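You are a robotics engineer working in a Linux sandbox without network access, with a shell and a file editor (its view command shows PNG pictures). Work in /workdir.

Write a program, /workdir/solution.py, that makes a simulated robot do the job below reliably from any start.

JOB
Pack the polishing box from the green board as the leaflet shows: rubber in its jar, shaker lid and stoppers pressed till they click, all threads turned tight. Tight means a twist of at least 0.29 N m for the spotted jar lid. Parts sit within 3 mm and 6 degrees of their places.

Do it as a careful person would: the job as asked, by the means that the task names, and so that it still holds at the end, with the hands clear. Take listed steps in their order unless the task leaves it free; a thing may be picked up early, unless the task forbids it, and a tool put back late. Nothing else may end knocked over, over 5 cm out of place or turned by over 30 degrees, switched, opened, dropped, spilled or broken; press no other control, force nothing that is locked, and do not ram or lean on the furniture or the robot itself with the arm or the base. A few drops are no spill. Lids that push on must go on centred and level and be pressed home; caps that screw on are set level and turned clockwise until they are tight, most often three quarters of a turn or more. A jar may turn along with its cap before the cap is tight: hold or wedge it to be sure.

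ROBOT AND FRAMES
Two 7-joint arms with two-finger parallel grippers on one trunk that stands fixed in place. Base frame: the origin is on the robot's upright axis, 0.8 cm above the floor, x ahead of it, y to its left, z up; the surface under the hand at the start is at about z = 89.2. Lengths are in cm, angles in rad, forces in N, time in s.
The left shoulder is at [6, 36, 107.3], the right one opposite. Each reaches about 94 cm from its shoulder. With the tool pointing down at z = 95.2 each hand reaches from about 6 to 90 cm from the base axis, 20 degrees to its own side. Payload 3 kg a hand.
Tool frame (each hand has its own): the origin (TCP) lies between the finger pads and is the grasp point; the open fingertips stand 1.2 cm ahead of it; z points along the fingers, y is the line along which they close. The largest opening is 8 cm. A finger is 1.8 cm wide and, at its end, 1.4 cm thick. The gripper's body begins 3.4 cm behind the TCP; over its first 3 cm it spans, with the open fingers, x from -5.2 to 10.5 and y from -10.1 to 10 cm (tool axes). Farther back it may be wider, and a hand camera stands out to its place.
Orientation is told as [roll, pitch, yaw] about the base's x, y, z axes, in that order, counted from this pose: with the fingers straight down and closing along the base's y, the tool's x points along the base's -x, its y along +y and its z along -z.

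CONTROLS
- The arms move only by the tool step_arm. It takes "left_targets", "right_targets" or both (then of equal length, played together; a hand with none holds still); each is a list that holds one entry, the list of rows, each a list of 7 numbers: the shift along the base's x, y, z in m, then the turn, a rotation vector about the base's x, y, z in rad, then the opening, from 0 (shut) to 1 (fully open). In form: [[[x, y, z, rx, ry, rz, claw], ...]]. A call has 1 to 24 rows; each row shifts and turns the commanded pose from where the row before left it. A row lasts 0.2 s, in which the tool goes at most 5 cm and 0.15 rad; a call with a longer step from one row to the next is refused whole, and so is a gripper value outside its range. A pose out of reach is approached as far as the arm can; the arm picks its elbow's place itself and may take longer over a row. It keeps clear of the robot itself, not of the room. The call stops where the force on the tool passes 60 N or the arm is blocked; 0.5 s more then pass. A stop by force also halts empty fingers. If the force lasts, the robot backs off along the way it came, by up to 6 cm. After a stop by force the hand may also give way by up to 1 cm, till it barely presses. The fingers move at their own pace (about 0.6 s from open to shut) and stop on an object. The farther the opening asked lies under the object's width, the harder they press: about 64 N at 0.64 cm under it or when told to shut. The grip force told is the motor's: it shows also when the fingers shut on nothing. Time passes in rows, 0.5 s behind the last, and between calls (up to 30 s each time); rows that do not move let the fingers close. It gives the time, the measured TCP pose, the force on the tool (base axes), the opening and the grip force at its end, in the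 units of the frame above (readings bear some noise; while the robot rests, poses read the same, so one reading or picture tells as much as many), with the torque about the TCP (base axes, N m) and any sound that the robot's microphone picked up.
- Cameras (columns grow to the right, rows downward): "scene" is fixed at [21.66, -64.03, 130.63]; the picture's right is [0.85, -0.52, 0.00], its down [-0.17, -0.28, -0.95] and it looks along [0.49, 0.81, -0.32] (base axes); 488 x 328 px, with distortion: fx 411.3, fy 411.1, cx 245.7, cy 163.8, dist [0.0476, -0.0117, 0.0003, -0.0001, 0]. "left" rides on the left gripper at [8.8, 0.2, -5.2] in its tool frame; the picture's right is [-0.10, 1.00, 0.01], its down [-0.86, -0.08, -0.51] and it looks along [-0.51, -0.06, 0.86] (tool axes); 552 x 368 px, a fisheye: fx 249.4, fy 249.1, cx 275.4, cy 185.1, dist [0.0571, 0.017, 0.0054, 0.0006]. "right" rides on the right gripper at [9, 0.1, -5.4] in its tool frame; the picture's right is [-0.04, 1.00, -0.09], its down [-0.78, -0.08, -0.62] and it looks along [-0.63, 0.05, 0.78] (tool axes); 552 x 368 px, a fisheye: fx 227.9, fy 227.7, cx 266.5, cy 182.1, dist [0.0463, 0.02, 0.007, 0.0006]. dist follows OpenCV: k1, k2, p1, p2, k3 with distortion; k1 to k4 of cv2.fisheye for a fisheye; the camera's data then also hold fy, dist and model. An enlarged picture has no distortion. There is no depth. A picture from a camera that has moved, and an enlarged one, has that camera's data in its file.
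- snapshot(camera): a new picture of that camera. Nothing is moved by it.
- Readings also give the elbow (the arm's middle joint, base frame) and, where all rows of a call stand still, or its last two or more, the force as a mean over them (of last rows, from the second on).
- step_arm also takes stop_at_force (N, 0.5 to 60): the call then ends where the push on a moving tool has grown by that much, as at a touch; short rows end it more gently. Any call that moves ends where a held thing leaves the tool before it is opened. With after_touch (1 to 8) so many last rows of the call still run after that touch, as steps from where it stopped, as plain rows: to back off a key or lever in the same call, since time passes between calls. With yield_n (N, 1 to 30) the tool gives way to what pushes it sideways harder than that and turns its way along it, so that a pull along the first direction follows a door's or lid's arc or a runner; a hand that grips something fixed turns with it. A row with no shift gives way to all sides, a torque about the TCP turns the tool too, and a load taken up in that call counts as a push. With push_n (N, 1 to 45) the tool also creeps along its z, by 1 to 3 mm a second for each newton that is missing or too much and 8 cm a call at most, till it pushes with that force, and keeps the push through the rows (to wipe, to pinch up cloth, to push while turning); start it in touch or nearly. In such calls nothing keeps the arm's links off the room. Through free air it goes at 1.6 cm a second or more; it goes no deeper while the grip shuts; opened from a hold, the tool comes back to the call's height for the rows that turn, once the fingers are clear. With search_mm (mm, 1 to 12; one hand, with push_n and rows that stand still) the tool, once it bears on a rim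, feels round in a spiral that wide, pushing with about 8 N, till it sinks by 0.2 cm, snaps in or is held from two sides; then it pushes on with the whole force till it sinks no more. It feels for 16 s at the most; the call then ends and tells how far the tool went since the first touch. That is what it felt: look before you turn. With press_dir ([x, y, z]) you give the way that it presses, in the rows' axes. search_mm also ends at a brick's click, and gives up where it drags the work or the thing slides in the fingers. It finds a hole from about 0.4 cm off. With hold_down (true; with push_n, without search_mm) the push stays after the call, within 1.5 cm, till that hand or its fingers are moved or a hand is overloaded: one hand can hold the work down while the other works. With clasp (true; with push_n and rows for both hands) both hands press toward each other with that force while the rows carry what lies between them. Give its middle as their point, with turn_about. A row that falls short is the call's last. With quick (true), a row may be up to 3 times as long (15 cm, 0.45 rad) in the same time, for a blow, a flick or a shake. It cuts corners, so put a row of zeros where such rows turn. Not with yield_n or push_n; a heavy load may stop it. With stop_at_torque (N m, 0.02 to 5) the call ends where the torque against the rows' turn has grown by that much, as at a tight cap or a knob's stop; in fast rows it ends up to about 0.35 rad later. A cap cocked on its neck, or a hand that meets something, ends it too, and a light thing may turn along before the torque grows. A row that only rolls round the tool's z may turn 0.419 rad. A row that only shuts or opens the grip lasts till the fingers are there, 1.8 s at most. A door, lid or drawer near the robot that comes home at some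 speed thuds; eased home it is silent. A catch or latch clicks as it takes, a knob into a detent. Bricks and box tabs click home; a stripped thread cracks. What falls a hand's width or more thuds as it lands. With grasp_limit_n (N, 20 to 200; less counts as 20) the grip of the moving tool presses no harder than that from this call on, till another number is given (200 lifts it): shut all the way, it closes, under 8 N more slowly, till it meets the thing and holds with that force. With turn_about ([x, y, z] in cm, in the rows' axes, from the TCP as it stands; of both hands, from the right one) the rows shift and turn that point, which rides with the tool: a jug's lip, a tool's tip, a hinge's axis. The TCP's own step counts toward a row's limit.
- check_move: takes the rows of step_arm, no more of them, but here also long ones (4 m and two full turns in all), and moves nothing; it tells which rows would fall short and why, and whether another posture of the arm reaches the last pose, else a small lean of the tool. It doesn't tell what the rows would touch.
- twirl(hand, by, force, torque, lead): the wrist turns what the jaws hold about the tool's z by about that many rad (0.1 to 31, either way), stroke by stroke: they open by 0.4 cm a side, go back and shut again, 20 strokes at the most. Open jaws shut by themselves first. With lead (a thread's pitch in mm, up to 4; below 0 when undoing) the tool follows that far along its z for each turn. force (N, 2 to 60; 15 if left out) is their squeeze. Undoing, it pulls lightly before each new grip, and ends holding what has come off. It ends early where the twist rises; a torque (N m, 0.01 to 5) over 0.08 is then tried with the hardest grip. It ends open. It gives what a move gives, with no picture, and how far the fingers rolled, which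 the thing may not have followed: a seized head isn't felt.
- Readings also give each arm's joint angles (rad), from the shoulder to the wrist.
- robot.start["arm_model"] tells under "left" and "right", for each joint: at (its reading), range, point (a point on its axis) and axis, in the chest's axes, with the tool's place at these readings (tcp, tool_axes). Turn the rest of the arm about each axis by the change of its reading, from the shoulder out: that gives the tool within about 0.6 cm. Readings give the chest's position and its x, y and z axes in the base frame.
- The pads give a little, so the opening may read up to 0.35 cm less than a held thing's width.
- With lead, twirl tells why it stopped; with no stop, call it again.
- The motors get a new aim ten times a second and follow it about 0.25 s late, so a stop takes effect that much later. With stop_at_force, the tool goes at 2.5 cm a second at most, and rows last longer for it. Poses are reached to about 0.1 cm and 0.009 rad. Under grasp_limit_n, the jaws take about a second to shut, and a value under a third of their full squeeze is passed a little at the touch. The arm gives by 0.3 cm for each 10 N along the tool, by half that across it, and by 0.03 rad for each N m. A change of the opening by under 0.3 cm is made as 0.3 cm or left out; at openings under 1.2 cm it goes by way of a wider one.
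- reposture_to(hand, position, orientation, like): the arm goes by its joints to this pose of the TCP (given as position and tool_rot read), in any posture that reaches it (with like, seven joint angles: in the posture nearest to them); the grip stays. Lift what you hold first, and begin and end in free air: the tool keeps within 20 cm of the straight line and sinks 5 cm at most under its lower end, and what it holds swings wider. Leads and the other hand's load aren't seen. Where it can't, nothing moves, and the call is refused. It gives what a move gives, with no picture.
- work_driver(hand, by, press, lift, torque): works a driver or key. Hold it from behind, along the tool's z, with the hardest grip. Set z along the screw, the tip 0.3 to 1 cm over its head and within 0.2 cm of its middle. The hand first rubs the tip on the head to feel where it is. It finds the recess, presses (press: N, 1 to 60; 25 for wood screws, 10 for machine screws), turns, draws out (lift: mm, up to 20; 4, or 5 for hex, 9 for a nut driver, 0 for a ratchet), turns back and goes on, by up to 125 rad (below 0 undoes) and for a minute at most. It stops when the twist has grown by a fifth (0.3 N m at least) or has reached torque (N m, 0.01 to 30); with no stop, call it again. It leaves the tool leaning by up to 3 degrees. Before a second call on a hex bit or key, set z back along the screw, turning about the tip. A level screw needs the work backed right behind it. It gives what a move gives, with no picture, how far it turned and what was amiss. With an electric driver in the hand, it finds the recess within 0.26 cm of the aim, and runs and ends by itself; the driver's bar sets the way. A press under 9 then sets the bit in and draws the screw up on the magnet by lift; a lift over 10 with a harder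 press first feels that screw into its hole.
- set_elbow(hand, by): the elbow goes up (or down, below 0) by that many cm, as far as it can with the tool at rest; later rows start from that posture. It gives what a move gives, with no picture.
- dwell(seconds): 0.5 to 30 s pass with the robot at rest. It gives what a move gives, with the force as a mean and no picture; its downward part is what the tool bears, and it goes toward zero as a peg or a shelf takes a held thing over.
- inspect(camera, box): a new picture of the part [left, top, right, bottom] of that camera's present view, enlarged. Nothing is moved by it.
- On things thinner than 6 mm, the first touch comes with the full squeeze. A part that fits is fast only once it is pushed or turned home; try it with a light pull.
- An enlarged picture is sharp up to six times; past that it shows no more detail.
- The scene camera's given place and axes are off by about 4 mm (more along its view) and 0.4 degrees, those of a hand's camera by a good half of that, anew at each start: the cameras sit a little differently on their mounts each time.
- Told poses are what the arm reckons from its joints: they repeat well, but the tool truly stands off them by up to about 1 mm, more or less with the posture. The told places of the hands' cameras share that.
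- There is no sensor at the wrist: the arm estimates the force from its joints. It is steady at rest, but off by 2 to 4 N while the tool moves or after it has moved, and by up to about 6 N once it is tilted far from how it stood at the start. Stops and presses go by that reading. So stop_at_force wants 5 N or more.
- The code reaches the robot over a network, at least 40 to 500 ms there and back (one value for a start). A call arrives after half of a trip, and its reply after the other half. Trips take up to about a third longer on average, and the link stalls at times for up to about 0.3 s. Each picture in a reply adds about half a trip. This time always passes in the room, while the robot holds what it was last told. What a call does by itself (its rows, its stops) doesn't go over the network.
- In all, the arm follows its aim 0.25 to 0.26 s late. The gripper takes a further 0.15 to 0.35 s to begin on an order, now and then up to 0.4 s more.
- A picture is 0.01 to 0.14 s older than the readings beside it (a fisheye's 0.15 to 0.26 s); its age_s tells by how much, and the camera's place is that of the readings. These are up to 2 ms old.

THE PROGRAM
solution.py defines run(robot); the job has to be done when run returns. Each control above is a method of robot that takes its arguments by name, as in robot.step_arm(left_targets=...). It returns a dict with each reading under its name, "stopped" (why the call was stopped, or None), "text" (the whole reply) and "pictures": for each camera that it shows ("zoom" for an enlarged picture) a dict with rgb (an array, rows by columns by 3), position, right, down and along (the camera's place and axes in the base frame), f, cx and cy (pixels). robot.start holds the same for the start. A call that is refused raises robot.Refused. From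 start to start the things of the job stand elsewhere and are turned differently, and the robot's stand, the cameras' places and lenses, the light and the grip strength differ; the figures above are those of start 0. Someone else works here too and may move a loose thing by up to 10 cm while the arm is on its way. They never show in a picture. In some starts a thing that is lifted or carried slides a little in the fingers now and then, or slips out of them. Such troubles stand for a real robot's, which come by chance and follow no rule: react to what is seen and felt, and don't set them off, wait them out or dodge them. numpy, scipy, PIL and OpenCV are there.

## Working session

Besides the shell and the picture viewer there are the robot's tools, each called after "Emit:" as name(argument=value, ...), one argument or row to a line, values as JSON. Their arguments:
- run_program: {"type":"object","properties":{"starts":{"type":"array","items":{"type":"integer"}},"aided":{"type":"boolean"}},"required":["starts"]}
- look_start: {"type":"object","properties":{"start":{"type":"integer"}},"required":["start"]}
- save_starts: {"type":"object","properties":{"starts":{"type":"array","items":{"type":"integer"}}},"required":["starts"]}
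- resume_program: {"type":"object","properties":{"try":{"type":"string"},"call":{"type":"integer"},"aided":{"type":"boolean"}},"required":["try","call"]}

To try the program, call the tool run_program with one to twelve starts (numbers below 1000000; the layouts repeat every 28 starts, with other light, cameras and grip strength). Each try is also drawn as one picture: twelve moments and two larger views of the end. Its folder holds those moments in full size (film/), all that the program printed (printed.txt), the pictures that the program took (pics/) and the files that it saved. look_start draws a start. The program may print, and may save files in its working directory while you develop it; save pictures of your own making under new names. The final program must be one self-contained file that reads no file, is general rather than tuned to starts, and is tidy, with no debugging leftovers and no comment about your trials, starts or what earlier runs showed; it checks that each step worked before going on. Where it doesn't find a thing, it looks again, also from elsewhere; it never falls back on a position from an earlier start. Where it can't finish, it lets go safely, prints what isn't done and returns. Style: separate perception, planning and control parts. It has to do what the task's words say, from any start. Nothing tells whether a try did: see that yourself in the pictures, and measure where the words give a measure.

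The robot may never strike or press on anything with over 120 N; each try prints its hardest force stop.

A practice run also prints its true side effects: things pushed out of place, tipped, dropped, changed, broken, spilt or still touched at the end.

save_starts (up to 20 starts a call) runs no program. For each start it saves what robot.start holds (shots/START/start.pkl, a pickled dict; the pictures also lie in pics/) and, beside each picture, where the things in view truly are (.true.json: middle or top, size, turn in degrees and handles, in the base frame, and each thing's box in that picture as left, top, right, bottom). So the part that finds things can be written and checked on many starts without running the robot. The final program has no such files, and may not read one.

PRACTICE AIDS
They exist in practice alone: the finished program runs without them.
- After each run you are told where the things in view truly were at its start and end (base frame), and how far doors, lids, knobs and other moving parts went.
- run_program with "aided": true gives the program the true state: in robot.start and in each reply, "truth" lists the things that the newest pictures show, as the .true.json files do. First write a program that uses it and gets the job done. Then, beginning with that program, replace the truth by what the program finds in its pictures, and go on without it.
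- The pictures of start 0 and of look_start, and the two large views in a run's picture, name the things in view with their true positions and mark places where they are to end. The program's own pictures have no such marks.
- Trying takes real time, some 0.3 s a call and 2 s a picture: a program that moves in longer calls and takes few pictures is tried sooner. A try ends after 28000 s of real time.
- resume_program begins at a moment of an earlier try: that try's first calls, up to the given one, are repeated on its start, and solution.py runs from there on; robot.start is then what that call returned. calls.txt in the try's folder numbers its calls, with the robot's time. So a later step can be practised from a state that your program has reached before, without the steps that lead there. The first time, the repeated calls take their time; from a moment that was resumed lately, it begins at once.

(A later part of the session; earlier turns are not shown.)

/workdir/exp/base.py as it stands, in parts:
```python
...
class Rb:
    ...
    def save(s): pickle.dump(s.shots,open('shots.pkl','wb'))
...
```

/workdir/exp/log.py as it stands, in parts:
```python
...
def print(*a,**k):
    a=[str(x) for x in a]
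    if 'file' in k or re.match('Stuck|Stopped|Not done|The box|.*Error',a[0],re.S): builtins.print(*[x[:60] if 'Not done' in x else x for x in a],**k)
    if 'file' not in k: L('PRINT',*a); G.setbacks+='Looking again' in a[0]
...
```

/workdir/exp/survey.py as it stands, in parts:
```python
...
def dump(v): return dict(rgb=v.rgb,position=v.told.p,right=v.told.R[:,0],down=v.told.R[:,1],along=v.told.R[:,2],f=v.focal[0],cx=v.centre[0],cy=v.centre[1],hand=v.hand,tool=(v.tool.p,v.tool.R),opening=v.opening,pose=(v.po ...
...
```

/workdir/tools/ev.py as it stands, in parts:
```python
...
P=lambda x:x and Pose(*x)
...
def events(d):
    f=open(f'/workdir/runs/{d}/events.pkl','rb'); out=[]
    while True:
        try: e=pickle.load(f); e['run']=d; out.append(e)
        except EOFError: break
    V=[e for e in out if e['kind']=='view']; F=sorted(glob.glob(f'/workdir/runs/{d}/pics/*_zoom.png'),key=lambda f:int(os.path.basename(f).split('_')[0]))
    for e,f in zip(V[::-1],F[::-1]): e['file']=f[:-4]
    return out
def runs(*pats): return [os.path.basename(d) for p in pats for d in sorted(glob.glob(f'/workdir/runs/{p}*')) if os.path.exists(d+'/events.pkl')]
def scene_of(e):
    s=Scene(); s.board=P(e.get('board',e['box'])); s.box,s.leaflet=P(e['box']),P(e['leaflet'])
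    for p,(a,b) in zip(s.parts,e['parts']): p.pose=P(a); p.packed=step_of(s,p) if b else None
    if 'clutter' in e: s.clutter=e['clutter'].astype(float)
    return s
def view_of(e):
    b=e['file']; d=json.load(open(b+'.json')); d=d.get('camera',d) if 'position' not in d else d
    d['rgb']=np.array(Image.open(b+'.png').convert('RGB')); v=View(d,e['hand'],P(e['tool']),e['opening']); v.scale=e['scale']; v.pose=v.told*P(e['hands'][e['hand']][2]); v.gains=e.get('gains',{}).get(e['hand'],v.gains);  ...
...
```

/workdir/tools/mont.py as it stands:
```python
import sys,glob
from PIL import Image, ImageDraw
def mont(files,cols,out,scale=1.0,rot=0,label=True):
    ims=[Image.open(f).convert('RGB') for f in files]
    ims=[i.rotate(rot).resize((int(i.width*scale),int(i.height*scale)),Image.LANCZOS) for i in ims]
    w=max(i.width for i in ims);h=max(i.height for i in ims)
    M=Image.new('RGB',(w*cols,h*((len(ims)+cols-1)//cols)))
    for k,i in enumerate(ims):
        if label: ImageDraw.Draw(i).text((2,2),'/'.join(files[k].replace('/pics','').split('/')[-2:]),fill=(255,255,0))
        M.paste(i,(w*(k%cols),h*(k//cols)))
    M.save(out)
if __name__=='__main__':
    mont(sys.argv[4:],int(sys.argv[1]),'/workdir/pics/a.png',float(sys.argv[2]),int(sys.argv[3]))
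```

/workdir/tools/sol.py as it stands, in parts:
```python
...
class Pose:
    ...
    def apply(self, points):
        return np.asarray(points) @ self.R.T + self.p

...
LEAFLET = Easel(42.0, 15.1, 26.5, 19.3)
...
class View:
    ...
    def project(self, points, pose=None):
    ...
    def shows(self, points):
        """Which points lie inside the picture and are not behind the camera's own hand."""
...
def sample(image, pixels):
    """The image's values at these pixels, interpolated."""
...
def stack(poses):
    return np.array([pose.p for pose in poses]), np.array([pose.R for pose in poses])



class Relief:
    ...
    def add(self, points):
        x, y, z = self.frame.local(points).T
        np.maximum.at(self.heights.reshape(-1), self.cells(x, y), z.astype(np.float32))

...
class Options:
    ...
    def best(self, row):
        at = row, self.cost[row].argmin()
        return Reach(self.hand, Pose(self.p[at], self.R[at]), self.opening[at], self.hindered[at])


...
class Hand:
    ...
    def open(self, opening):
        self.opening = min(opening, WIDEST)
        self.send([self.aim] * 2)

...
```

View /workdir/runs/049_start181/film.png

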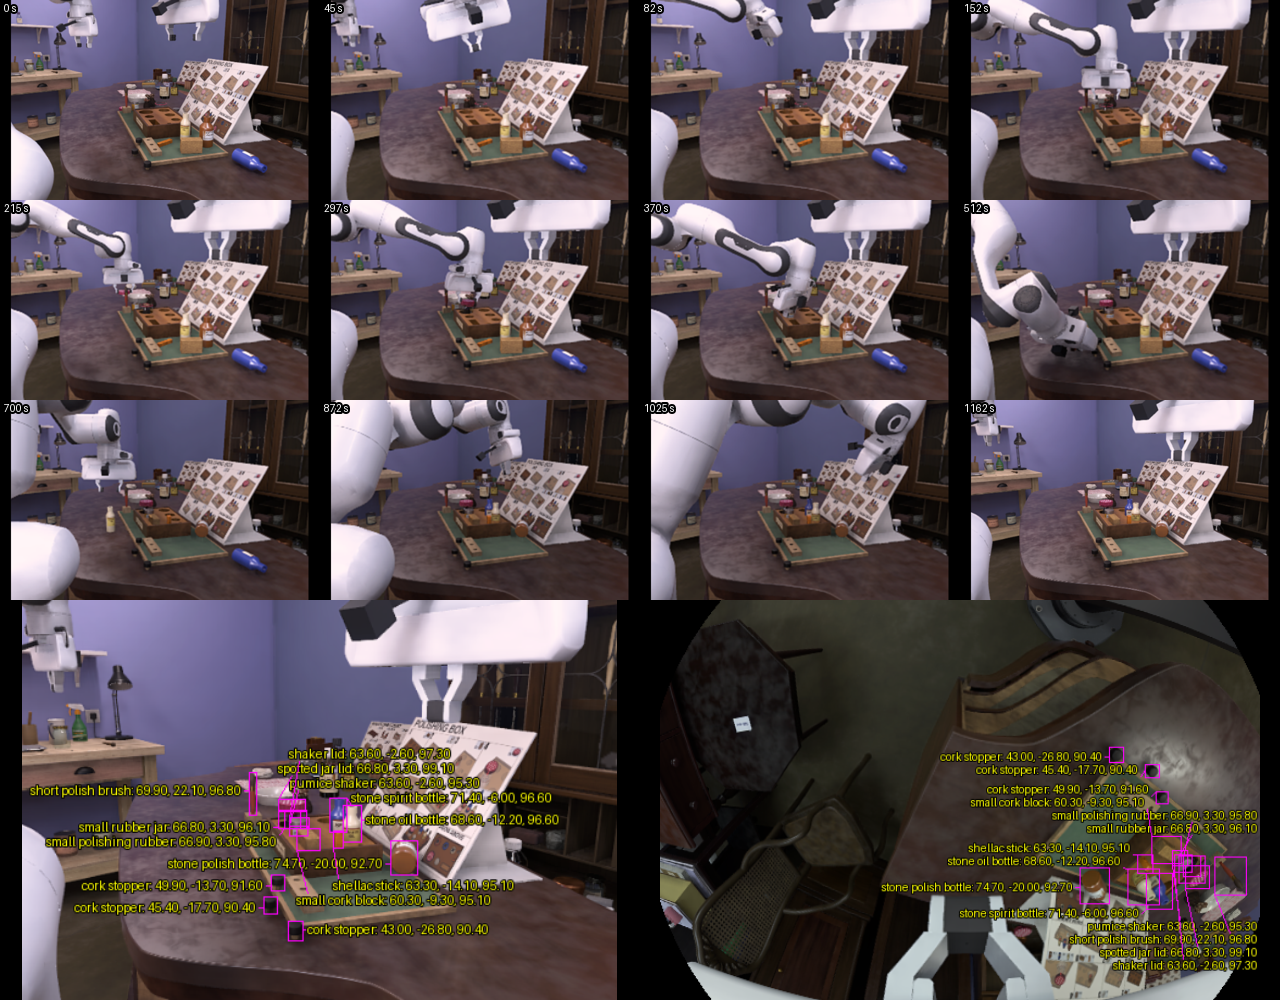

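```bash
cd /workdir && cat src/24_hand.py src/55_relief.py src/58_plan.py
```

```text
# The hand, as boxes in the tool's frame, and the forearm, as balls: how far each lies behind
# the wrist and toward the robot's middle, and its radius.

HANDS = ("left", "right")
DOWN = np.diag([-1.0, 1.0, -1.0])
TIP = 1.2
WIDEST, JAW_STEP = 8.0, 0.3
TOUCH = 6.0
PAD_MIDDLE, PAD_HALF = 0.35, (0.9, 1.0, 0.85)
PALM = ((-2.1, -10.3, -6.0), (2.1, 10.3, -3.4))
HAND_BOXES = [
    PALM,
    ((-2.7, -10.3, -8.0), (2.7, 10.3, -6.0)),
    ((-3.2, -10.4, -11.5), (3.2, 10.4, -8.0)),
    ((-3.6, -9.0, -15.0), (3.6, 9.0, -11.5)),
    ((-4.4, -3.5, -24.0), (4.4, 3.5, -10.5)),
    ((-5.3, -2.5, -8.2), (-2.7, 2.5, -4.3)),
    ((2.7, -0.8, -9.8), (7.5, 0.8, -6.5)),
    ((7.3, -1.7, -8.3), (11.0, 1.7, -4.7)),
]
FOREARM = [(0, 0, 5), (0, 4, 5), (0, 8, 5), (5, 8, 4.2), (10, 7, 3.8), (15, 4.5, 4.3), (20, 1, 5.5), (27, 0, 5.5)]


def finger_boxes(opening):
    """Pad, slant and root of both fingers."""
    boxes = []
    for half, inner, outer, back, front in ((0.9, 0, 1.4, -0.5, TIP), (1.0, 0.8, 2.1, -1.4, -0.5),
                                            (1.05, 1.2, 2.65, -3.4, -1.4)):
        for side in (-1, 1):
            near, far = sorted((side * (opening / 2 + inner), side * (opening / 2 + outer)))
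            boxes.append(((-half, near, back), (half, far, front)))
    return boxes


def cloud_of(boxes, spacing):
    """Points on the faces of the boxes."""
    clouds = []
    for low, high in boxes:
        points = grid(*[steps(a, b, spacing) for a, b in zip(low, high)])
        clouds.append(points[(np.isclose(points, low) | np.isclose(points, high)).any(1)])
    return np.vstack(clouds)


FINGER_CLOUD = np.vstack([cloud_of([box], 0.3 if box[1][2] > 0 else 0.55) for box in finger_boxes(0)[1::2]])
BODY_CLOUD = np.vstack([cloud_of([box], 0.8 if box[1][2] > -7 else 1.5) for box in HAND_BOXES])


class Relief:
    """A map of the heights of all that is on the table, but for the parts left out."""

    CELL, HALF = 0.125, np.array([72.0, 44.0])
    SURVEYED, UNSEEN = 50.0, 14.0

    def __init__(self, scene, *left_out, floor=TABLE):
        self.frame = scene.board
        self.size = (2 * self.HALF / self.CELL).astype(int)
        self.heights = np.full(self.size, TABLE, np.float32)
        self.add(scene.clutter)
        self.heights = cv2.morphologyEx(self.heights, cv2.MORPH_CLOSE, np.ones((13, 13)))
        self.heights[abs(np.arange(self.size[0]) * self.CELL - self.HALF[0]) > self.SURVEYED] = self.UNSEEN
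        for area in TERRACES:
            rim = (self.frame.local(scene.frame(area).apply(area.edge(0, 0.1)[0]))[:, :2] + self.HALF) / self.CELL
            rim -= 0.5 * np.sign(rim - rim.mean(0))
            cv2.fillPoly(self.heights, [rim[:, ::-1].astype(np.int32)], area.height)
        for shape, pose in scene.solids(*left_out):
            self.add(pose.apply(shape.skin))
        self.heights, self.widened = self.heights.clip(floor), {}

    def cells(self, x, y):
        rows, columns = (((v + np.float32(half)) / np.float32(self.CELL)).astype(np.int32).clip(0, size - 1)
                         for v, half, size in zip((x, y), self.HALF, self.size))
        return rows * self.size[1] + columns

    def add(self, points):
        x, y, z = self.frame.local(points).T
        np.maximum.at(self.heights.reshape(-1), self.cells(x, y), z.astype(np.float32))

    def around(self, cells, margin):
        """The greatest height within the margin of each cell."""
        if margin not in self.widened:
            self.widened[margin] = cv2.dilate(self.heights, disc(margin / self.CELL)).reshape(-1)
        return self.widened[margin][cells]

    def depth(self, points, margin):
        """How far each point lies below the highest thing within the margin."""
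        x, y, z = np.moveaxis(self.frame.local(points), -1, 0)
        return self.around(self.cells(x, y), margin) - z

    def sinkage(self, p, R, cloud, *margins):
        """For each margin and pose, the depth of the cloud's deepest point."""
        axes, places = (self.frame.R.T @ R).astype(np.float32), self.frame.local(p).astype(np.float32)
        x, y, z = (axes[:, k] @ cloud.T.astype(np.float32) + places[:, k, None] for k in range(3))
        cells = self.cells(x, y)
        return np.array([(self.around(cells, margin) - z).max(1) for margin in margins])

    def finger_sinkage(self, p, R, opening, *margins):
        half = R[:, :, 1] * np.reshape(opening, (-1, 1)) / 2
        depths = [self.sinkage(p + side * half, R, FINGER_CLOUD * [1, side, 1], *margins) for side in (-1, 1)]
        return np.maximum(*depths)

    def pinches(self, p, R, opening, width):
        """Whether the fingers touch something as they close from this opening to this width."""
        openings = [width + share * (opening - width) for share in (0, 0.35, 0.7)]
        return np.any([self.finger_sinkage(p, R, between, 0)[0] > 0 for between in openings], 0)

    def room(self, arm, p, R, opening):
        """About how much room, up to 1 cm, the hand has at each pose; below 0 it would touch something.

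        The body and the arm have to keep farther off than the fingers for the same figure.
        """
        margins = np.array([0.125, 0.25, 0.5, 1.0])
        room = np.minimum(margins[:, None], -1.5 * self.finger_sinkage(p, R, opening, *margins)).max(0)
        near = room > -1.2
        body = np.minimum(margins[:, None], -0.6 * self.sinkage(p[near], R[near], BODY_CLOUD, 0.5, 0.75, 1.0, 2.0))
        cloud = arm.cloud(p[near], R[near])
        links = [np.minimum(0.3 * margin ** 1.7, -0.4 * self.depth(cloud, margin).max(1)) for margin in (1.0, 2.0)]
        room[near] = np.min([room[near], body.max(0), np.max(links, 0)], 0)
        return room


GAP, LEAST_ROOM = 0.3, 0.12
RESTING, MISHAP, CLEARING, AWKWARD, BLOCKED = 1.0, 1.5, 2.5, 3.5, 20.0


@dataclass
class Seat:
    """Where a part is to be put down.

    It goes straight down by depth to get there, and may be let go as much as short above it.
    """
    pose: Pose
    depth: float = 0.0
    short: float = 0.0
    step: Step = None


@dataclass
class Reach:
    """A hand at a part: the tool's pose and opening, and whether loose parts are in its way."""
    hand: str
    tool: Pose
    opening: float
    hindered: bool


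@dataclass
class Move:
    """One carry: a hand takes the part with this grasp and puts it in the seat; with no grasp, it drags it there.

    reaches holds its pick and its place, then those of the carry that is to follow, if any.
    """
    part: Part
    grasp: Grasp
    seat: Seat
    reaches: list
    cost: float

    def followed_by(self, second, detour):
        return replace(self, reaches=self.reaches + second.reaches, cost=self.cost + second.cost + detour)


@dataclass
class Options:
    """One hand's reaches for each grasp (rows) and each symmetric twin of a part's pose (columns)."""
    hand: str
    p: np.ndarray
    R: np.ndarray
    opening: np.ndarray
    cost: np.ndarray
    hindered: np.ndarray

    @property
    def usable(self):
        return self.cost.min(1) < BLOCKED

    def best(self, row):
        at = row, self.cost[row].argmin()
        return Reach(self.hand, Pose(self.p[at], self.R[at]), self.opening[at], self.hindered[at])


def retreat_of(tool):
    """The way up, per cm of height, that keeps the same distance from both pads."""
    way = Z - tool.R[2, 1] * tool.R[:, 1]
    return way / way[2]


def fingertip(axes):
    """The point of the shut fingertips, in the tool's frame, that first touches level ground."""
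    return np.clip(-20 * axes[2], -1, 1) * [0.75, 1.1, TIP]


def squared(shape, held, grasp):
    """A part's pose in the tool's frame once the closing jaws have centred and turned it."""
    planned = grasp.tool.inverse()
    axes = shape.aligned(held.R, planned.R)
    pivot = PAD_MIDDLE * Z + (held.p[1] - planned.p[1]) * Y
    held = Pose(held.p, axes).turned(shortest_turn(axes @ planned.R[1], Y), pivot)
    return held.shifted((planned.p[1] - held.p[1]) * Y)


def cheapest_first(moves):
    return sorted(moves, key=lambda move: move.cost)


class Planner:
    """Works out how to carry one part through the scene as it is now."""

    def __init__(self, scene, arms, part, grasps=None):
        self.scene, self.arms, self.part, self.grasps = scene, arms, part, grasps or part.kind.grasps
        self.relief = Relief(scene, part)
        self.cleared = Relief(scene, part, *scene.loose)

    def rate(self, arm, p, R, opening, lift=0.5, gap=1.0):
        """The cost of going down to each tool pose from lift above it, and whether loose parts have to go first.

        Past BLOCKED, the cost tells how far the pose is from being possible.
        """
        low, high = arm.postures(p, R), arm.postures(p + lift * Z, R)
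        strain = np.maximum(low.cost, high.cost) + 0.8 * angle_between(R[:, :, 2], -Z) ** 2
        for mishap in self.part.mishaps:
            strain += MISHAP * (norm(p - mishap.p) < 2) * (np.sum(R * mishap.R, (1, 2)) > 2.8)
        costs, doubtful = [], np.isfinite(strain)
        for relief, extra in ((self.relief, 0), (self.cleared, CLEARING)):
            room = np.where(doubtful, gap, np.where(low.spare < 0.1, low.spare - 3, -np.inf))
            for batch in np.array_split(np.flatnonzero(doubtful), doubtful.sum() // 200 + 1):
                room[batch] = np.minimum(room[batch], relief.room(arm, p[batch], R[batch], opening[batch]))
            cramp = 0.2 / room.clip(LEAST_ROOM) - 0.2
            costs.append(np.where(room > LEAST_ROOM, strain + extra + cramp, BLOCKED + 1 - room))
            doubtful &= room <= LEAST_ROOM
        return np.minimum(*costs), costs[1] < costs[0]

    def options(self, hand, seat, wanted=True):
        """The ways to hold the part in the seat with each of the wanted grasps."""
        twins = seat.pose.R @ self.part.kind.shape.symmetries
        offsets, axes = stack([grasp.tool for grasp in self.grasps])
        p, R = seat.pose.p + np.einsum("sij,gj->gsi", twins, offsets), twins @ axes[:, None]
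        opening = np.outer([min(grasp.width + 2 * GAP, WIDEST) for grasp in self.grasps], np.ones(len(twins)))
        these = np.reshape(wanted, (-1, 1)) & (R[..., 2, 2] < -0.3) & (abs(R[..., 2, 1]) < 0.6)
        cost, hindered, rise = np.full(these.shape, np.inf), np.zeros_like(these), np.zeros(these.shape)
        if seat.short:
            sinkage = self.relief.finger_sinkage(p[these], R[these], opening[these], 0.25)[0]
            rise[these] = (sinkage + 0.17).clip(0, seat.short)
            p[..., 2] += rise
        lift = np.maximum(seat.depth - rise[these], 0)[:, None] + 0.5
        cost[these], hindered[these] = self.rate(self.arms[hand], p[these], R[these], opening[these], lift)
        return Options(hand, p, R, opening, cost + rise, hindered)

    def nudge(self, picks):
        """Adjusts the best of the picks to a cramped place: the jaws may close a little askew and off centre."""
        rows, columns = np.unravel_index(picks.cost.argsort(None)[:120], picks.cost.shape)
        widths = np.array([self.grasps[row].width for row in rows])
        limits = np.array([(min(0.17, 0.4 / width), min(0.25, 0.7 / width), min(2, (WIDEST - width) / 2 - 0.15),
                            0.07, 0.2, GAP - LEAST_ROOM) for width in widths])
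        standing = isinstance(self.part.kind.shape, Lathe) and abs(self.part.pose.axis[2]) > 0.9
        axes = picks.R[rows, columns]
        middles = picks.p[rows, columns] + PAD_MIDDLE * axes[:, :, 2]
        changes, random = np.zeros(limits.shape), np.random.default_rng(0)
        for count, spread in zip(np.geomspace(120, 8, 10).astype(int), np.geomspace(0.9, 0.1, 10)):
            k = np.resize(picks.cost[rows, columns].argsort()[:count], 480)
            jitter = spread * random.standard_normal((480, 6)) * (random.random((480, 6)) < 0.6)
            tried = (changes[k] + jitter).clip(-1, 1)
            roll, twist, aside, pitch, ahead, closer = (tried * limits[k]).T
            R = (Rotation.from_rotvec(twist[:, None] * Z).as_matrix() @ axes[k]
                 @ Rotation.from_rotvec(np.c_[roll, pitch, 0 * roll]).as_matrix())
            jaws = R[:, :, 1]
            p = middles[k] - PAD_MIDDLE * R[:, :, 2] + aside[:, None] * jaws + ahead[:, None] * np.cross(jaws, Z)
            gap = GAP - abs(closer)
            opening = widths[k] + 2 * (gap + abs(aside)) + 0.6 * abs(roll) + (0 if standing else 1.5 * abs(twist))
            cost, hindered = self.rate(self.arms[picks.hand], p, R, opening, gap=gap)
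            pinched = np.where(hindered, self.cleared.pinches(p, R, opening, widths[k]),
                               self.relief.pinches(p, R, opening, widths[k]))
            cost += np.where(cost < BLOCKED, 0.3, 0.01) * np.sum(tried[:, :5] ** 2, 1)
            cost += BLOCKED * ((opening > WIDEST) | (pinched & (cost < BLOCKED)))
            for i in cost.argsort():
                at = rows[k[i]], columns[k[i]]
                if cost[i] < picks.cost[at]:
                    picks.p[at], picks.R[at], picks.opening[at] = p[i], R[i], opening[i]
                    picks.cost[at], picks.hindered[at], changes[k[i]] = cost[i], hindered[i], tried[i]

    @cached_property
    def picks(self):
        picks = [self.options(hand, self.seat_at(self.part.pose)) for hand in self.arms]
        if min(pick.cost.min() for pick in picks) > CLEARING:
            for pick in picks:
                if pick.cost.min() < BLOCKED + 6:
                    self.nudge(pick)
        return picks

    def seat_at(self, pose):
        """The seat of the part when it rests at this pose."""
        shape = self.part.kind.shape
        if isinstance(shape, Lathe) and abs(pose.axis[2]) < 0.999:
            across = unit(np.cross(Z, pose.axis))
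            pose = Pose(pose.p, np.c_[np.cross(across, pose.axis), across, pose.axis])
        foot = pose.p[2] - shape.lift(pose.R) - self.scene.board.p[2]
        return Seat(pose, max([0] + [hole.rim - foot for hole in HOLES if self.scene.covers(hole, pose.p)]))

    def carries(self, picks, seat, places=None):
        """The cheapest moves from the picks to the seat, for several grasps of each hand."""
        moves = []
        for pick in picks:
            if pick.usable.any():
                place = places[pick.hand] if places else self.options(pick.hand, seat, pick.usable)
                costs = pick.cost.min(1) + place.cost.min(1) + [grasp.cost for grasp in self.grasps]
                moves += [Move(self.part, self.grasps[row], seat, [pick.best(row), place.best(row)], costs[row])
                          for row in costs.argsort()[:12] if costs[row] < BLOCKED]
        return cheapest_first(moves)

    def free_spots(self):
        """Points on the board and next to it, and how far each lies from the nearest thing."""
        spots, rooms = [], []
        for height, xs, ys in ((0, (-25, 25), (-9, 9)), (TABLE, (-24, 35), (-19, 6))):
            places = grid(steps(*xs, 1), steps(*ys, 1))
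            bare = (self.relief.heights <= max(height, -0.1)).astype(np.uint8)
            distances = cv2.distanceTransform(bare, cv2.DIST_L2, 5).reshape(-1)
            rooms.append(distances[self.relief.cells(*places.T)] * Relief.CELL)
            spots.append(self.scene.board.apply(np.c_[places, np.full(len(places), height)]))
        return np.vstack(spots), np.concatenate(rooms)

    def resting_poses(self, reserved=np.zeros((0, 3))):
        """Poses in which the part can rest on roomy spots of the board or next to it, clear of the reserved points."""
        shape, (spots, rooms) = self.part.kind.shape, self.free_spots()
        stretch = np.min([norm(spots - arm.shoulder) for arm in self.arms.values()], 0)
        remote = 0.5 * (stretch - 76).clip(0) + 0.04 * norm(spots - self.part.pose.p)
        for rest in self.part.kind.safe_rests:
            low = reserved[reserved[:, 2] < self.scene.board.p[2] + 2 * shape.lift(rest) + 2]
            room = np.minimum(rooms, KDTree(low[:, :2]).query(spots[:, :2])[0] - 3)
            appeal = np.where(room > 2, room.clip(0, 7) - remote, -np.inf)
            upright = isinstance(shape, Lathe) and abs(rest[2, 2]) > 0.99
            for _ in range(5):
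                spot = spots[appeal.argmax()]
                for heading in [0] if upright else np.arange(12 if isinstance(shape, Lathe) else 6) * np.pi / 6:
                    pose = Pose(spot + shape.lift(rest) * Z, turn(heading * Z) @ rest)
                    skin = pose.apply(shape.skin[::7])
                    free = self.relief.depth(skin, 1.0).max() < 0.05
                    if appeal.max() > -5 and free and np.ptp(self.scene.ground(skin)) < 0.05:
                        yield pose
                appeal[norm(spots - spot) < 11] = -np.inf

    def tipped(self, pose):
        """The seat from which a stopper, let go with its cork still raised, falls into this lying pose."""
        axes = turn(0.39 * np.cross(Z, pose.axis)) @ pose.R
        shape = self.part.kind.shape
        return self.seat_at(Pose(pose.p + (shape.lift(axes) - shape.lift(pose.R)) * Z, axes))

    def moves(self, seat):
        """Moves to the seat or, where that is awkward, to a resting place on the way; best first."""
        places = {hand: self.options(hand, seat) for hand in self.arms}
        moves = self.carries(self.picks, seat, places)
        if moves and moves[0].cost < AWKWARD + seat.short:
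            return moves
        detour = RESTING * (1 + 1.5 * self.part.carries)
        for pose in self.resting_poses():
            stop = self.seat_at(pose)
            upturned = self.part.kind is STOPPER and self.part.pose.axis[2] < -0.5 and abs(pose.axis[2]) < 0.1
            firsts = self.carries(self.picks, self.tipped(pose) if upturned else stop)[:3]
            if firsts and firsts[0].cost < min([move.cost for move in moves], default=np.inf):
                picks = [self.options(hand, stop, places[hand].usable) for hand in self.arms]
                for second in self.carries(picks, seat, places)[:1]:
                    moves += [first.followed_by(second, detour) for first in firsts]
        return cheapest_first(moves)

    def drags(self, inset):
        """Moves that slide the part under the shut fingertips to where it is easier to take, best first."""
        hand = min(self.arms, key=lambda name: norm(self.part.pose.p - self.arms[name].shoulder))
        starts, moves = self.touches(hand, self.part.pose, inset)[:8], []
        for pick, seat in self.slides[:6] if starts else []:
            ends = self.touches(hand, seat.pose, inset)
            for start in starts:
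                for end in sorted(ends, key=lambda end: -np.sum(end.R * start.R))[:4]:
                    p, R = stack([start.toward(end, share) for share in steps(0, 1, 0.1)])
                    costs, hindered = self.rate(self.arms[hand], p, R, np.zeros(len(R)))
                    if start.is_near(end, np.inf, 0.5):
                        reaches = [Reach(hand, tool, 0.0, hindered.any()) for tool in (start, end)]
                        moves.append(Move(self.part, None, seat, reaches, costs.max() + pick))
        return cheapest_first(move for move in moves if move.cost < BLOCKED)

    @cached_property
    def slides(self):
        """The seats that the part can slide to and where it is easier to take, each after its cost; best first."""
        pose, present, slides = self.part.pose, min(BLOCKED, *(pick.cost.min() for pick in self.picks)), []
        skin = pose.apply(self.part.kind.shape.skin[::7])
        outward = unit((skin - pose.p) * [1, 1, 0])
        for heading, length in grid(np.arange(36) * np.pi / 18, (2, 3.5, 6)):
            way = steps(0, length, 0.5)[1:, None] * level(heading)
            seat = self.seat_at(pose.shifted(way[-1]))
            grazes = [self.relief.depth(swept, 0).max() > 0.2 or np.ptp(self.scene.ground(swept)) > 0.05
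                      for swept in (skin + margin * outward + way[:, None] for margin in (-0.3, 0, 0.3))]
            if not grazes[0]:
                pick = min(self.options(hand, seat).cost.min() for hand in self.arms)
                slides += [(pick + 0.1 * length + 1.5 * sum(grazes), seat)] * bool(pick < present - 0.5)
        return sorted(slides, key=lambda slide: slide[0])

    def touches(self, hand, pose, inset):
        """Tool poses for bearing on the top of the part at this pose, best first.

        A wide top is touched on the near side, but inset by so many times its height lest it tips.
        """
        arm, shape = self.arms[hand], self.part.kind.shape
        outward = heading_of(pose.p - arm.shoulder)
        top = np.r_[pose.p[:2], pose.apply(shape.skin)[:, 2].max()]
        if isinstance(shape, Lathe) and pose.axis[2] > 0.9:
            top -= max(shape.radius - inset * shape.height, 0) * level(outward)
        R = np.array([tool_axes(lean * level(outward - np.pi / 2 + aside), spin) for lean, aside, spin in
                      grid(steps(0, 0.9, 0.05), steps(-0.9, 0.9, 0.1), np.arange(60) * np.pi / 30)])
        p = top - [axes @ fingertip(axes) for axes in R]
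        costs = self.rate(arm, p, R, np.zeros(len(R)))[0]
        return [Pose(p[i], R[i]) for i in costs.argsort() if costs[i] < BLOCKED]

    def removals(self, reserved):
        """Moves that set the part down clear of the reserved points, best first."""
        seats = map(self.seat_at, self.resting_poses(reserved))
        moves = (move for seat in seats for move in self.carries(self.picks, seat)[:4])
        return cheapest_first(move for move in moves if not any(reach.hindered for reach in move.reaches))

    def unloading(self, hand):
        """The best seat, and the tool's pose there, to put the part down with the only grasp; or None."""
        places = [(self.options(hand, self.seat_at(pose)), self.seat_at(pose)) for pose in self.resting_poses()]
        for place, seat in sorted(places, key=lambda pair: pair[0].cost.min()):
            if place.usable[0] and not place.best(0).hindered:
                return seat, place.best(0).tool
        return None

    def space(self, reaches):
        """Points of hand and arm at these reaches."""
        return np.vstack([np.vstack([reach.tool.apply(cloud_of(HAND_BOXES + finger_boxes(reach.opening), 0.8)),
                                     self.arms[reach.hand].cloud(*stack([reach.tool]))[0]]) for reach in reaches])

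    def blockers(self, reaches):
        """The loose parts that come near the hand or arm at these reaches, the worst first."""
        space, overlaps = self.space(reaches), {}
        for other in self.scene.others(self.part):
            skin = other.pose.apply(other.kind.shape.skin[::10])
            gaps = KDTree(space[space[:, 2] < skin[:, 2].max() + 0.4, :2]).query(skin[:, :2])[0]
            if not other.packed and gaps.min() < 1.4:
                overlaps[other] = np.exp(-2 * gaps).mean()
        return sorted(overlaps, key=overlaps.get, reverse=True)

    def plan(self, seat):
        """Moves that bring the part nearer to its seat, best first: carries, then drags."""
        yield from itertools.islice(self.unhindered(self.moves(seat)), 30)
        for inset in (1.4, 1.0, 0.7):
            yield from itertools.islice(self.unhindered(self.drags(inset)), 12)

    def unhindered(self, moves):
        """The moves or, where loose parts hinder one, moves that take those away."""
        tried = []
        for move in moves:
            hindered = [reach for reach in move.reaches if reach.hindered]
            if not hindered:
                yield move
            elif len(tried) < 6:
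                for blocker in self.blockers(hindered):
                    tried.append(blocker)
                    yield from Planner(self.scene, self.arms, blocker).removals(self.space(move.reaches))[:8]
```

```bash
cd /workdir && grep -n "class Easel" -A26 src/20_shapes.py; cat > exp/leaf.py <<'E'
from ev import *
seen=set(); out={}
U,W=np.meshgrid(np.linspace(-1,1,420),np.linspace(1,-1,300)); G=np.stack([U,W,W],-1).reshape(-1,3)*LEAFLET.half
for d in runs('029','036','037','038','040','041','043','045','046','048'):
    if d[4:] in seen: continue
    E=events(d); A=[e for e in E if e['kind']=='advance']
    V=[e for e in E if e['kind']=='view' and 'file' in e and (e['stack']==['survey'] or 'follow_box' in e['stack'])]
    if not A or len(V)<14: continue
    s=scene_of(A[0]); pts=s.leaflet.apply(G); best=None
    for e in V[:20]:
        v=view_of(e); v.pose=v.told*P(A[0]['hands'][e['hand']][2]); q=pts[::97]; px=v.project(q[v.shows(q)])
        if len(px)<10: continue
        sc=(len(px)/len(q))**4*cv2.contourArea(cv2.convexHull(px.astype(np.float32)))
        if best is None or sc>best[0]: best=sc,v
    v=best[1]; seen.add(d[4:])
    out[d]=(sample(v.rgb,v.project(pts)).reshape(300,420,3),v.shows(pts).reshape(300,420))
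pickle.dump(out,open('exp/leaf.pkl','wb'))
def feat(im):
    g=np.log(im.astype(np.float32)+20); return cv2.GaussianBlur(g,(0,0),4)-cv2.GaussianBlur(g,(0,0),25)
F={d:feat(a) for d,(a,m) in out.items()}; ref=np.nanmedian([np.where(out[d][1][...,None],F[d],np.nan) for d in F],0)
sc={}
for d in F:
    m=out[d][1].copy(); m[:15]=m[-15:]=0; m[:,:15]=m[:,-15:]=0
    sc[d]=np.corrcoef(F[d][m].ravel(),ref[m].ravel())[0,1]
o=sorted(sc,key=sc.get); print(len(o),len({int(d[9:])%28 for d in o}),[(d[9:],round(sc[d],2),round(out[d][1].mean(),2)) for d in o[:8]],np.median(list(sc.values())))
ims=[out[d][0]*out[d][1][...,None] for d in o[:8]+o[-1:]]
Image.fromarray(np.vstack([np.hstack(ims[i:i+3]) for i in (0,3,6)])).save('pics/a.png')
E
./py exp/leaf.py 2>&1 | tail -3
```

```text
135:class Easel(Shape):
136-    """A leaning sheet with its stand, with its origin in the middle of the sheet."""
137-
138-    def __init__(self, width, setback, height, depth):
139-        self.half, self.back = np.array([width, setback, height]) / 2, depth - setback / 2
140-        self.reach = norm(self.half + (depth - setback) * Y)
141-        self.corners = self.half * [[-1, -1, -1], [1, -1, -1], [1, 1, 1], [-1, 1, 1]]
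142-        self.skin = grid(steps(-width / 2, width / 2, 0.2), steps(-setback / 2, self.back, 0.2), [0])
143-        self.skin[:, 2] = np.minimum(self.skin[:, 1] / self.half[1], 1) * self.half[2]
144-
145-    def contains(self, points):
146-        x, y, z = np.moveaxis(points / self.half, -1, 0)
147-        return (abs(x) < 1.02) & (points[..., 1] < self.back) & (z < np.minimum(y, 1) + 0.05) & (z > -1)
148-
149-
150-def line_points(a, b, spacing):
151-    """Points along a straight edge, and their tangents."""
152-    a, b = np.asarray(a, float), np.asarray(b, float)
153-    count = int(norm(b - a) / spacing + 0.5)
154-    return a + ((np.arange(count) + 0.5) / max(count, 1))[:, None] * (b - a), np.tile(unit(b - a), (count, 1))
155-
156-
157-def polygon_points(corners, spacing):
158-    return joined(line_points(a, b, spacing) for a, b in zip(corners, np.roll(corners, 1, 0)))
159-
160-
161-def joined(edges):
86 28 [('85', np.float64(0.71), np.float64(0.81)), ('176', np.float64(0.87), np.float64(0.75)), ('129', np.float64(0.89), np.float64(0.78)), ('105', np.float64(0.94), np.float64(0.75)), ('116', np.float64(0.95), np.float64(0.77)), ('106', np.float64(0.95), np.float64(0.75)), ('111', np.float64(0.96), np.float64(0.78)), ('91', np.float64(0.96), np.float64(0.75))] 0.9846700743993169
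```

View /workdir/pics/a.png

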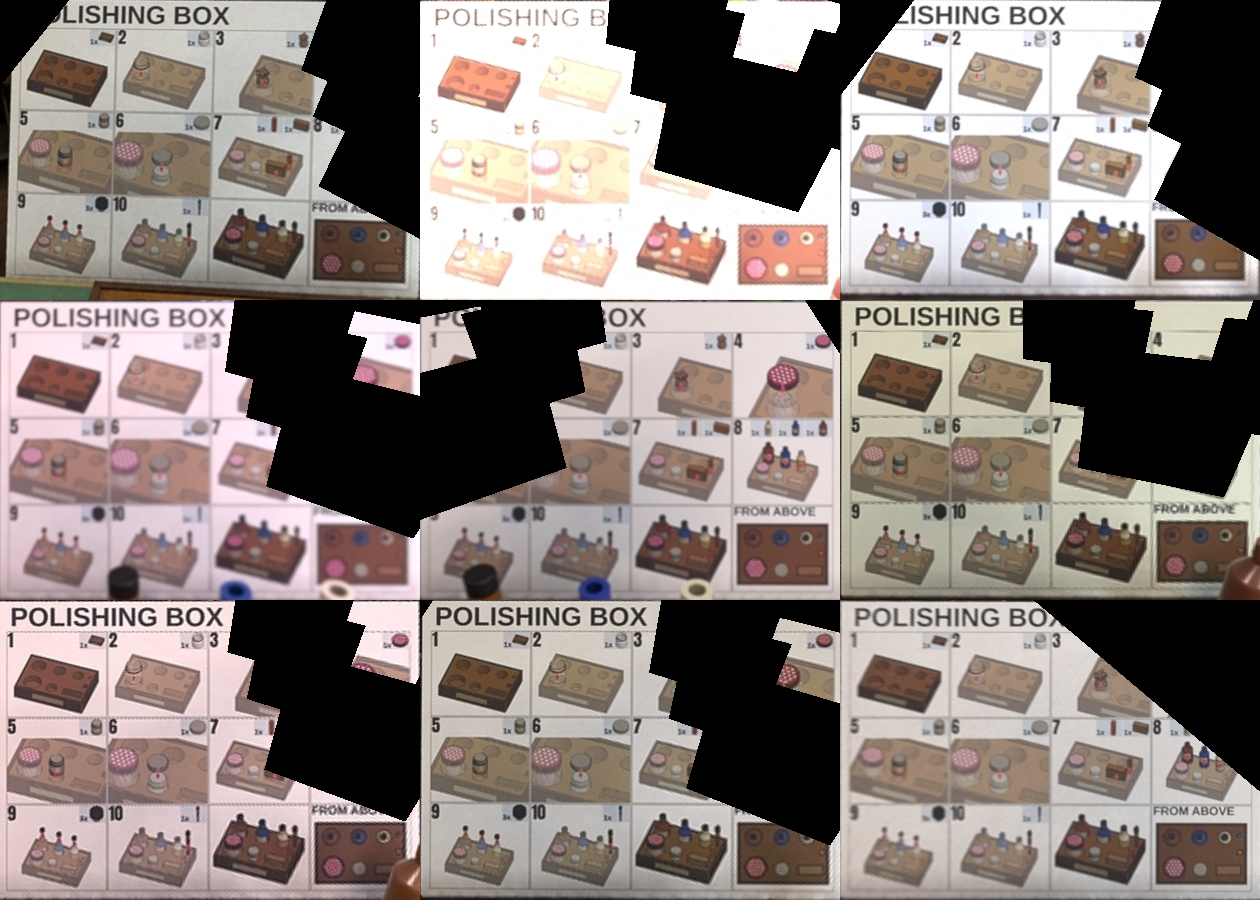

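```bash
cd /workdir && ls runs/049_start181/pics | wc -l; ls runs/049_start181/pics/*.png | tail -30 | tr '\n' ' '; ./py tools/mont.py 3 0.7 0 $(ls runs/049_start181/pics/*.png | tail -3); cat src/60_route.py src/28_scene.py
```

```text
276
runs/049_start181/pics/525_zoom.png runs/049_start181/pics/529_zoom.png runs/049_start181/pics/532_zoom.png runs/049_start181/pics/535_zoom.png runs/049_start181/pics/539_zoom.png runs/049_start181/pics/542_zoom.png runs/049_start181/pics/545_zoom.png runs/049_start181/pics/548_zoom.png runs/049_start181/pics/551_zoom.png runs/049_start181/pics/554_zoom.png runs/049_start181/pics/558_zoom.png runs/049_start181/pics/561_zoom.png runs/049_start181/pics/564_zoom.png runs/049_start181/pics/567_zoom.png runs/049_start181/pics/568_zoom.png runs/049_start181/pics/572_zoom.png runs/049_start181/pics/575_zoom.png runs/049_start181/pics/578_zoom.png runs/049_start181/pics/582_zoom.png runs/049_start181/pics/585_zoom.png runs/049_start181/pics/588_zoom.png runs/049_start181/pics/592_zoom.png runs/049_start181/pics/595_zoom.png runs/049_start181/pics/598_zoom.png runs/049_start181/pics/601_zoom.png runs/049_start181/pics/604_zoom.png runs/049_start181/pics/607_zoom.png runs/049_start181/pics/610_zoom.png runs/049_start181/pics/613_zoom.png runs/049_start181/pics/617_zoom.png 

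def route(arm, relief, start, end, cloud):
    """Tool poses that lead from start up, then over everything in the way, then down to end."""
    straight, R = stack(arm.sweep(start, end))
    spare = min(1.0, *arm.postures(straight, R).spare[[0, -1]].clip(0.2))
    p = arm.drawn_in(straight, R, spare)
    for spread in (3, 1, 1):
        depth = np.maximum(relief.sinkage(p, R, cloud, 2.0)[0], relief.depth(arm.cloud(p, R), 2.0).max(1))
        heights = ndimage.maximum_filter1d(p[:, 2] + np.maximum(depth + 1.3, 0), spread)
        heights = np.minimum(np.maximum.accumulate(heights), np.maximum.accumulate(heights[::-1])[::-1])
        p = arm.drawn_in(np.c_[straight[:, :2], heights], R, spare)
    return (climb(arm, start, p[0, 2] - start.p[2]), [Pose(*pair) for pair in zip(p, R)][1:],
            climb(arm, end, p[-1, 2] - end.p[2])[-2::-1] + [end])


def climb(arm, start, rise):
    """Tool poses that lead straight up, but for giving way to the arm's reach."""
    p = start.p + steps(0, rise, 2.0)[1:, None] * Z
    spare = arm.postures(*stack([start])).spare.clip(0.1, 0.5)
    return [Pose(place, start.R) for place in arm.drawn_in(p, np.tile(start.R, (len(p), 1, 1)), spare)]


def widest_opening(relief, tool, least, more):
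    """The opening, up to more above the least, that leaves the most room on both sides of the fingers."""
    openings = steps(least, min(least + more, WIDEST), 0.1)
    margins = np.array([0.125, 0.25, 0.5, 1.0])
    free = relief.finger_sinkage(*stack([tool] * len(openings)), openings, *margins) < -0.05
    return openings[np.minimum((free * margins[:, None]).max(0) * 1.5, (openings - least) / 2 + LEAST_ROOM).argmax()]


GAZE = unit([-0.38, 0, 0.92])
ATTITUDES = np.array([tool_axes(lean * level(heading), spin)
                      for lean, heading in [(0, 0.0), *grid((0.25, 0.5, 0.75), np.arange(12) * np.pi / 6)]
                      for spin in np.arange(18) * np.pi / 9])


def viewpoints(arm, mount, relief, target, distance, sight, like, insist):
    """Tool poses from which the hand's camera looks at the target about along sight, best first.

    insist tells how much it counts that the tool's axes stay like the given ones.
    """
    p = target - ATTITUDES @ (distance * GAZE + mount.p)
    postures = arm.postures(p, ATTITUDES)
    cost = (postures.cost + 5 * angle_between(ATTITUDES @ GAZE, sight)
            + insist * angle_between(ATTITUDES[:, :, 0], like[:, 0]))
    best = np.array([i for i in cost.argsort() if np.isfinite(cost[i]) and postures.spare[i] > 1][:120], int)
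    return [Pose(p[i], ATTITUDES[i]) for i in best[relief.room(arm, p[best], ATTITUDES[best], 0.0) > 0.9]]


STROKE = 0.25


def presses(scene, arms, part):
    """Hands, each with a tool pose at which its shut fingertips bear on the middle of the part's top; best first."""
    top, grasps = part.kind.shape.height / 2 * Z, []
    for pitch in np.radians(np.arange(-30, 31, 10)):
        axes = turn(pitch * Y) @ DOWN
        grasps.append(Grasp(Pose(top - axes @ fingertip(axes), axes), 0.0, 4 * abs(pitch)))
    planner = Planner(scene, arms, part, grasps)
    choices = [planner.options(hand, Seat(part.pose, 2.0)) for hand in arms]
    plans = [(options.cost[row].min() + grasp.cost, options.hand, [options.best(row).tool])
             for options in choices for row, grasp in enumerate(grasps)]
    return [plan[1:] for plan in sorted(plans, key=lambda plan: plan[0]) if plan[0] < BLOCKED]


def strokes(scene, arms, part, opening):
    """Hands, each with the tool poses of the longest clockwise turn that it can give the lid; best first."""
    relief, place, plans = Relief(scene, part), part.pose.p + 0.95 * Z, []
    for hand, arm in arms.items():
        spins = heading_of(place - arm.shoulder) + arm.roll_range.mean() + steps(2.5, -2.5, STROKE)
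        poses = [Pose(place, tool_axes(0 * Z, spin)) for spin in spins]
        postures = arm.postures(*stack([pose.shifted(2 * Z) for pose in poses]))
        roomy = relief.room(arm, *stack(poses), opening) > LEAST_ROOM
        labels, count = ndimage.label(np.isfinite(postures.cost) & roomy)
        for label in range(1, count + 1):
            stroke = list(itertools.compress(poses, labels == label))
            plans.append((postures.cost.min() - 0.1 * len(stroke), hand, stroke))
    return [plan[1:] for plan in sorted(plans, key=lambda plan: plan[0]) if len(plan[2]) > 2]


@dataclass(eq=False)
class Part:
    """A part, the step that has packed it, how often it was carried, and the tool poses at which that went wrong."""
    kind: Kind
    pose: Pose = None
    packed: Step = None
    carries: int = 0
    mishaps: tuple = ()


class Scene:
    """What is known of the table: the poses of board and box, the parts, and points on other things."""

    def __init__(self):
        self.board = self.box = Pose([60, 0, BOARD_HEIGHT], turn(-np.pi / 2 * Z))
        self.parts = [Part(kind) for kind in (SPIRIT, OIL, POLISH, JAR_LID, BLOCK, STICK, SHAKER, JAR, SHAKER_LID,
                                              BRUSH, RUBBER, STOPPER, STOPPER, STOPPER)]
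        self.leaflet = None
        self.clutter = np.zeros((0, 3))

    def place_box(self, box):
        """Sets box and board and, till it is seen, keeps room for the leaflet behind them."""
        self.board = self.box = box
        self.leaflet = box * Pose([0, BAIZE_SIZE[1] / 2 + LEAFLET.half[1] + 4, TABLE + LEAFLET.half[2]])

    def place_part(self, part, pose):
        """Notes where a part was found; what was taken for clutter there is that part."""
        part.pose = pose
        self.clutter = self.clutter[KDTree(pose.apply(part.kind.shape.skin)).query(self.clutter)[0] > 1.2]

    def trim_clutter(self, point):
        """Gives up a centimetre of the room that is kept above the clutter round this point."""
        self.clutter[norm(self.clutter - point) < 20] -= Z

    def shift(self, board, box):
        """Moves the board with the parts that lie on it, and the box with those that are in it."""
        for part in self.others():
            if self.covers(WALLS, part.pose.p):
                part.pose = box * self.box.inverse() * part.pose
            elif self.covers(BOARD, part.pose.p):
                part.pose = board * self.board.inverse() * part.pose
        self.board, self.box = board, box

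    @property
    def done(self):
        return [part.packed for part in self.parts if part.packed]

    @property
    def loose(self):
        return [part for part in self.parts if not part.packed]

    def pending(self, wanted):
        return [step for step in wanted if step not in self.done]

    def is_seated(self, step, pose):
        """Whether a part at this pose sits where the step puts it; the rubber may lie anyhow in its jar."""
        place = self.box * step.place
        shift = place.local(pose.p)
        if step.kind.soft:
            return norm(shift) < 2
        tilt = angle_between(step.kind.shape.aligned(pose.R, place.R)[:, 2], Z)
        return norm(shift[:2]) < 0.45 and -0.7 < shift[2] < 0.4 and tilt < 0.12

    def others(self, *left_out):
        return [part for part in self.parts if part.pose is not None and part not in left_out]

    def solids(self, *left_out):
        """The shapes and poses of the leaflet and the parts."""
        parts = [(part.kind.shape, part.pose) for part in self.others(*left_out)]
        return parts + [(LEAFLET, self.leaflet)] * (self.leaflet is not None)

    def frame(self, area):
        return self.board if area in OF_BOARD else self.box

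    def covers(self, area, points):
        return area.covers(self.frame(area).local(points)[..., :2])

    def ground(self, points):
        """The height of the table, the board, the box or a packed part under each point."""
        places = [frame.local(points)[..., :2] for frame in (self.box, self.board)]
        heights = np.full(places[0].shape[:-1], TABLE)
        for area in TERRACES + HOLES + sorted((step.top for step in self.done), key=lambda top: top.height):
            heights[area.covers(places[area in OF_BOARD])] = area.height
        return self.board.p[2] + heights

    def hides(self, points, eye, *left_out):
        """Which points the board's fittings, the leaflet or an opaque part hide from the eye."""
        hidden = np.zeros(len(points), bool)
        for area in (BOARD, *RACKS, WALLS):
            frame, centre, half = self.frame(area), np.array(area.centre), np.divide(area.size, 2)
            low, high = [*(centre - half), TABLE], [*(centre + half), area.height - 0.5]
            hidden |= crosses_box(frame.local(points), frame.local(eye), low, high)
        for shape, pose in self.solids(*left_out):
            if shape is not JAR.shape:
                hidden |= shape.hides(pose.local(points), pose.local(eye))
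        return hidden
```

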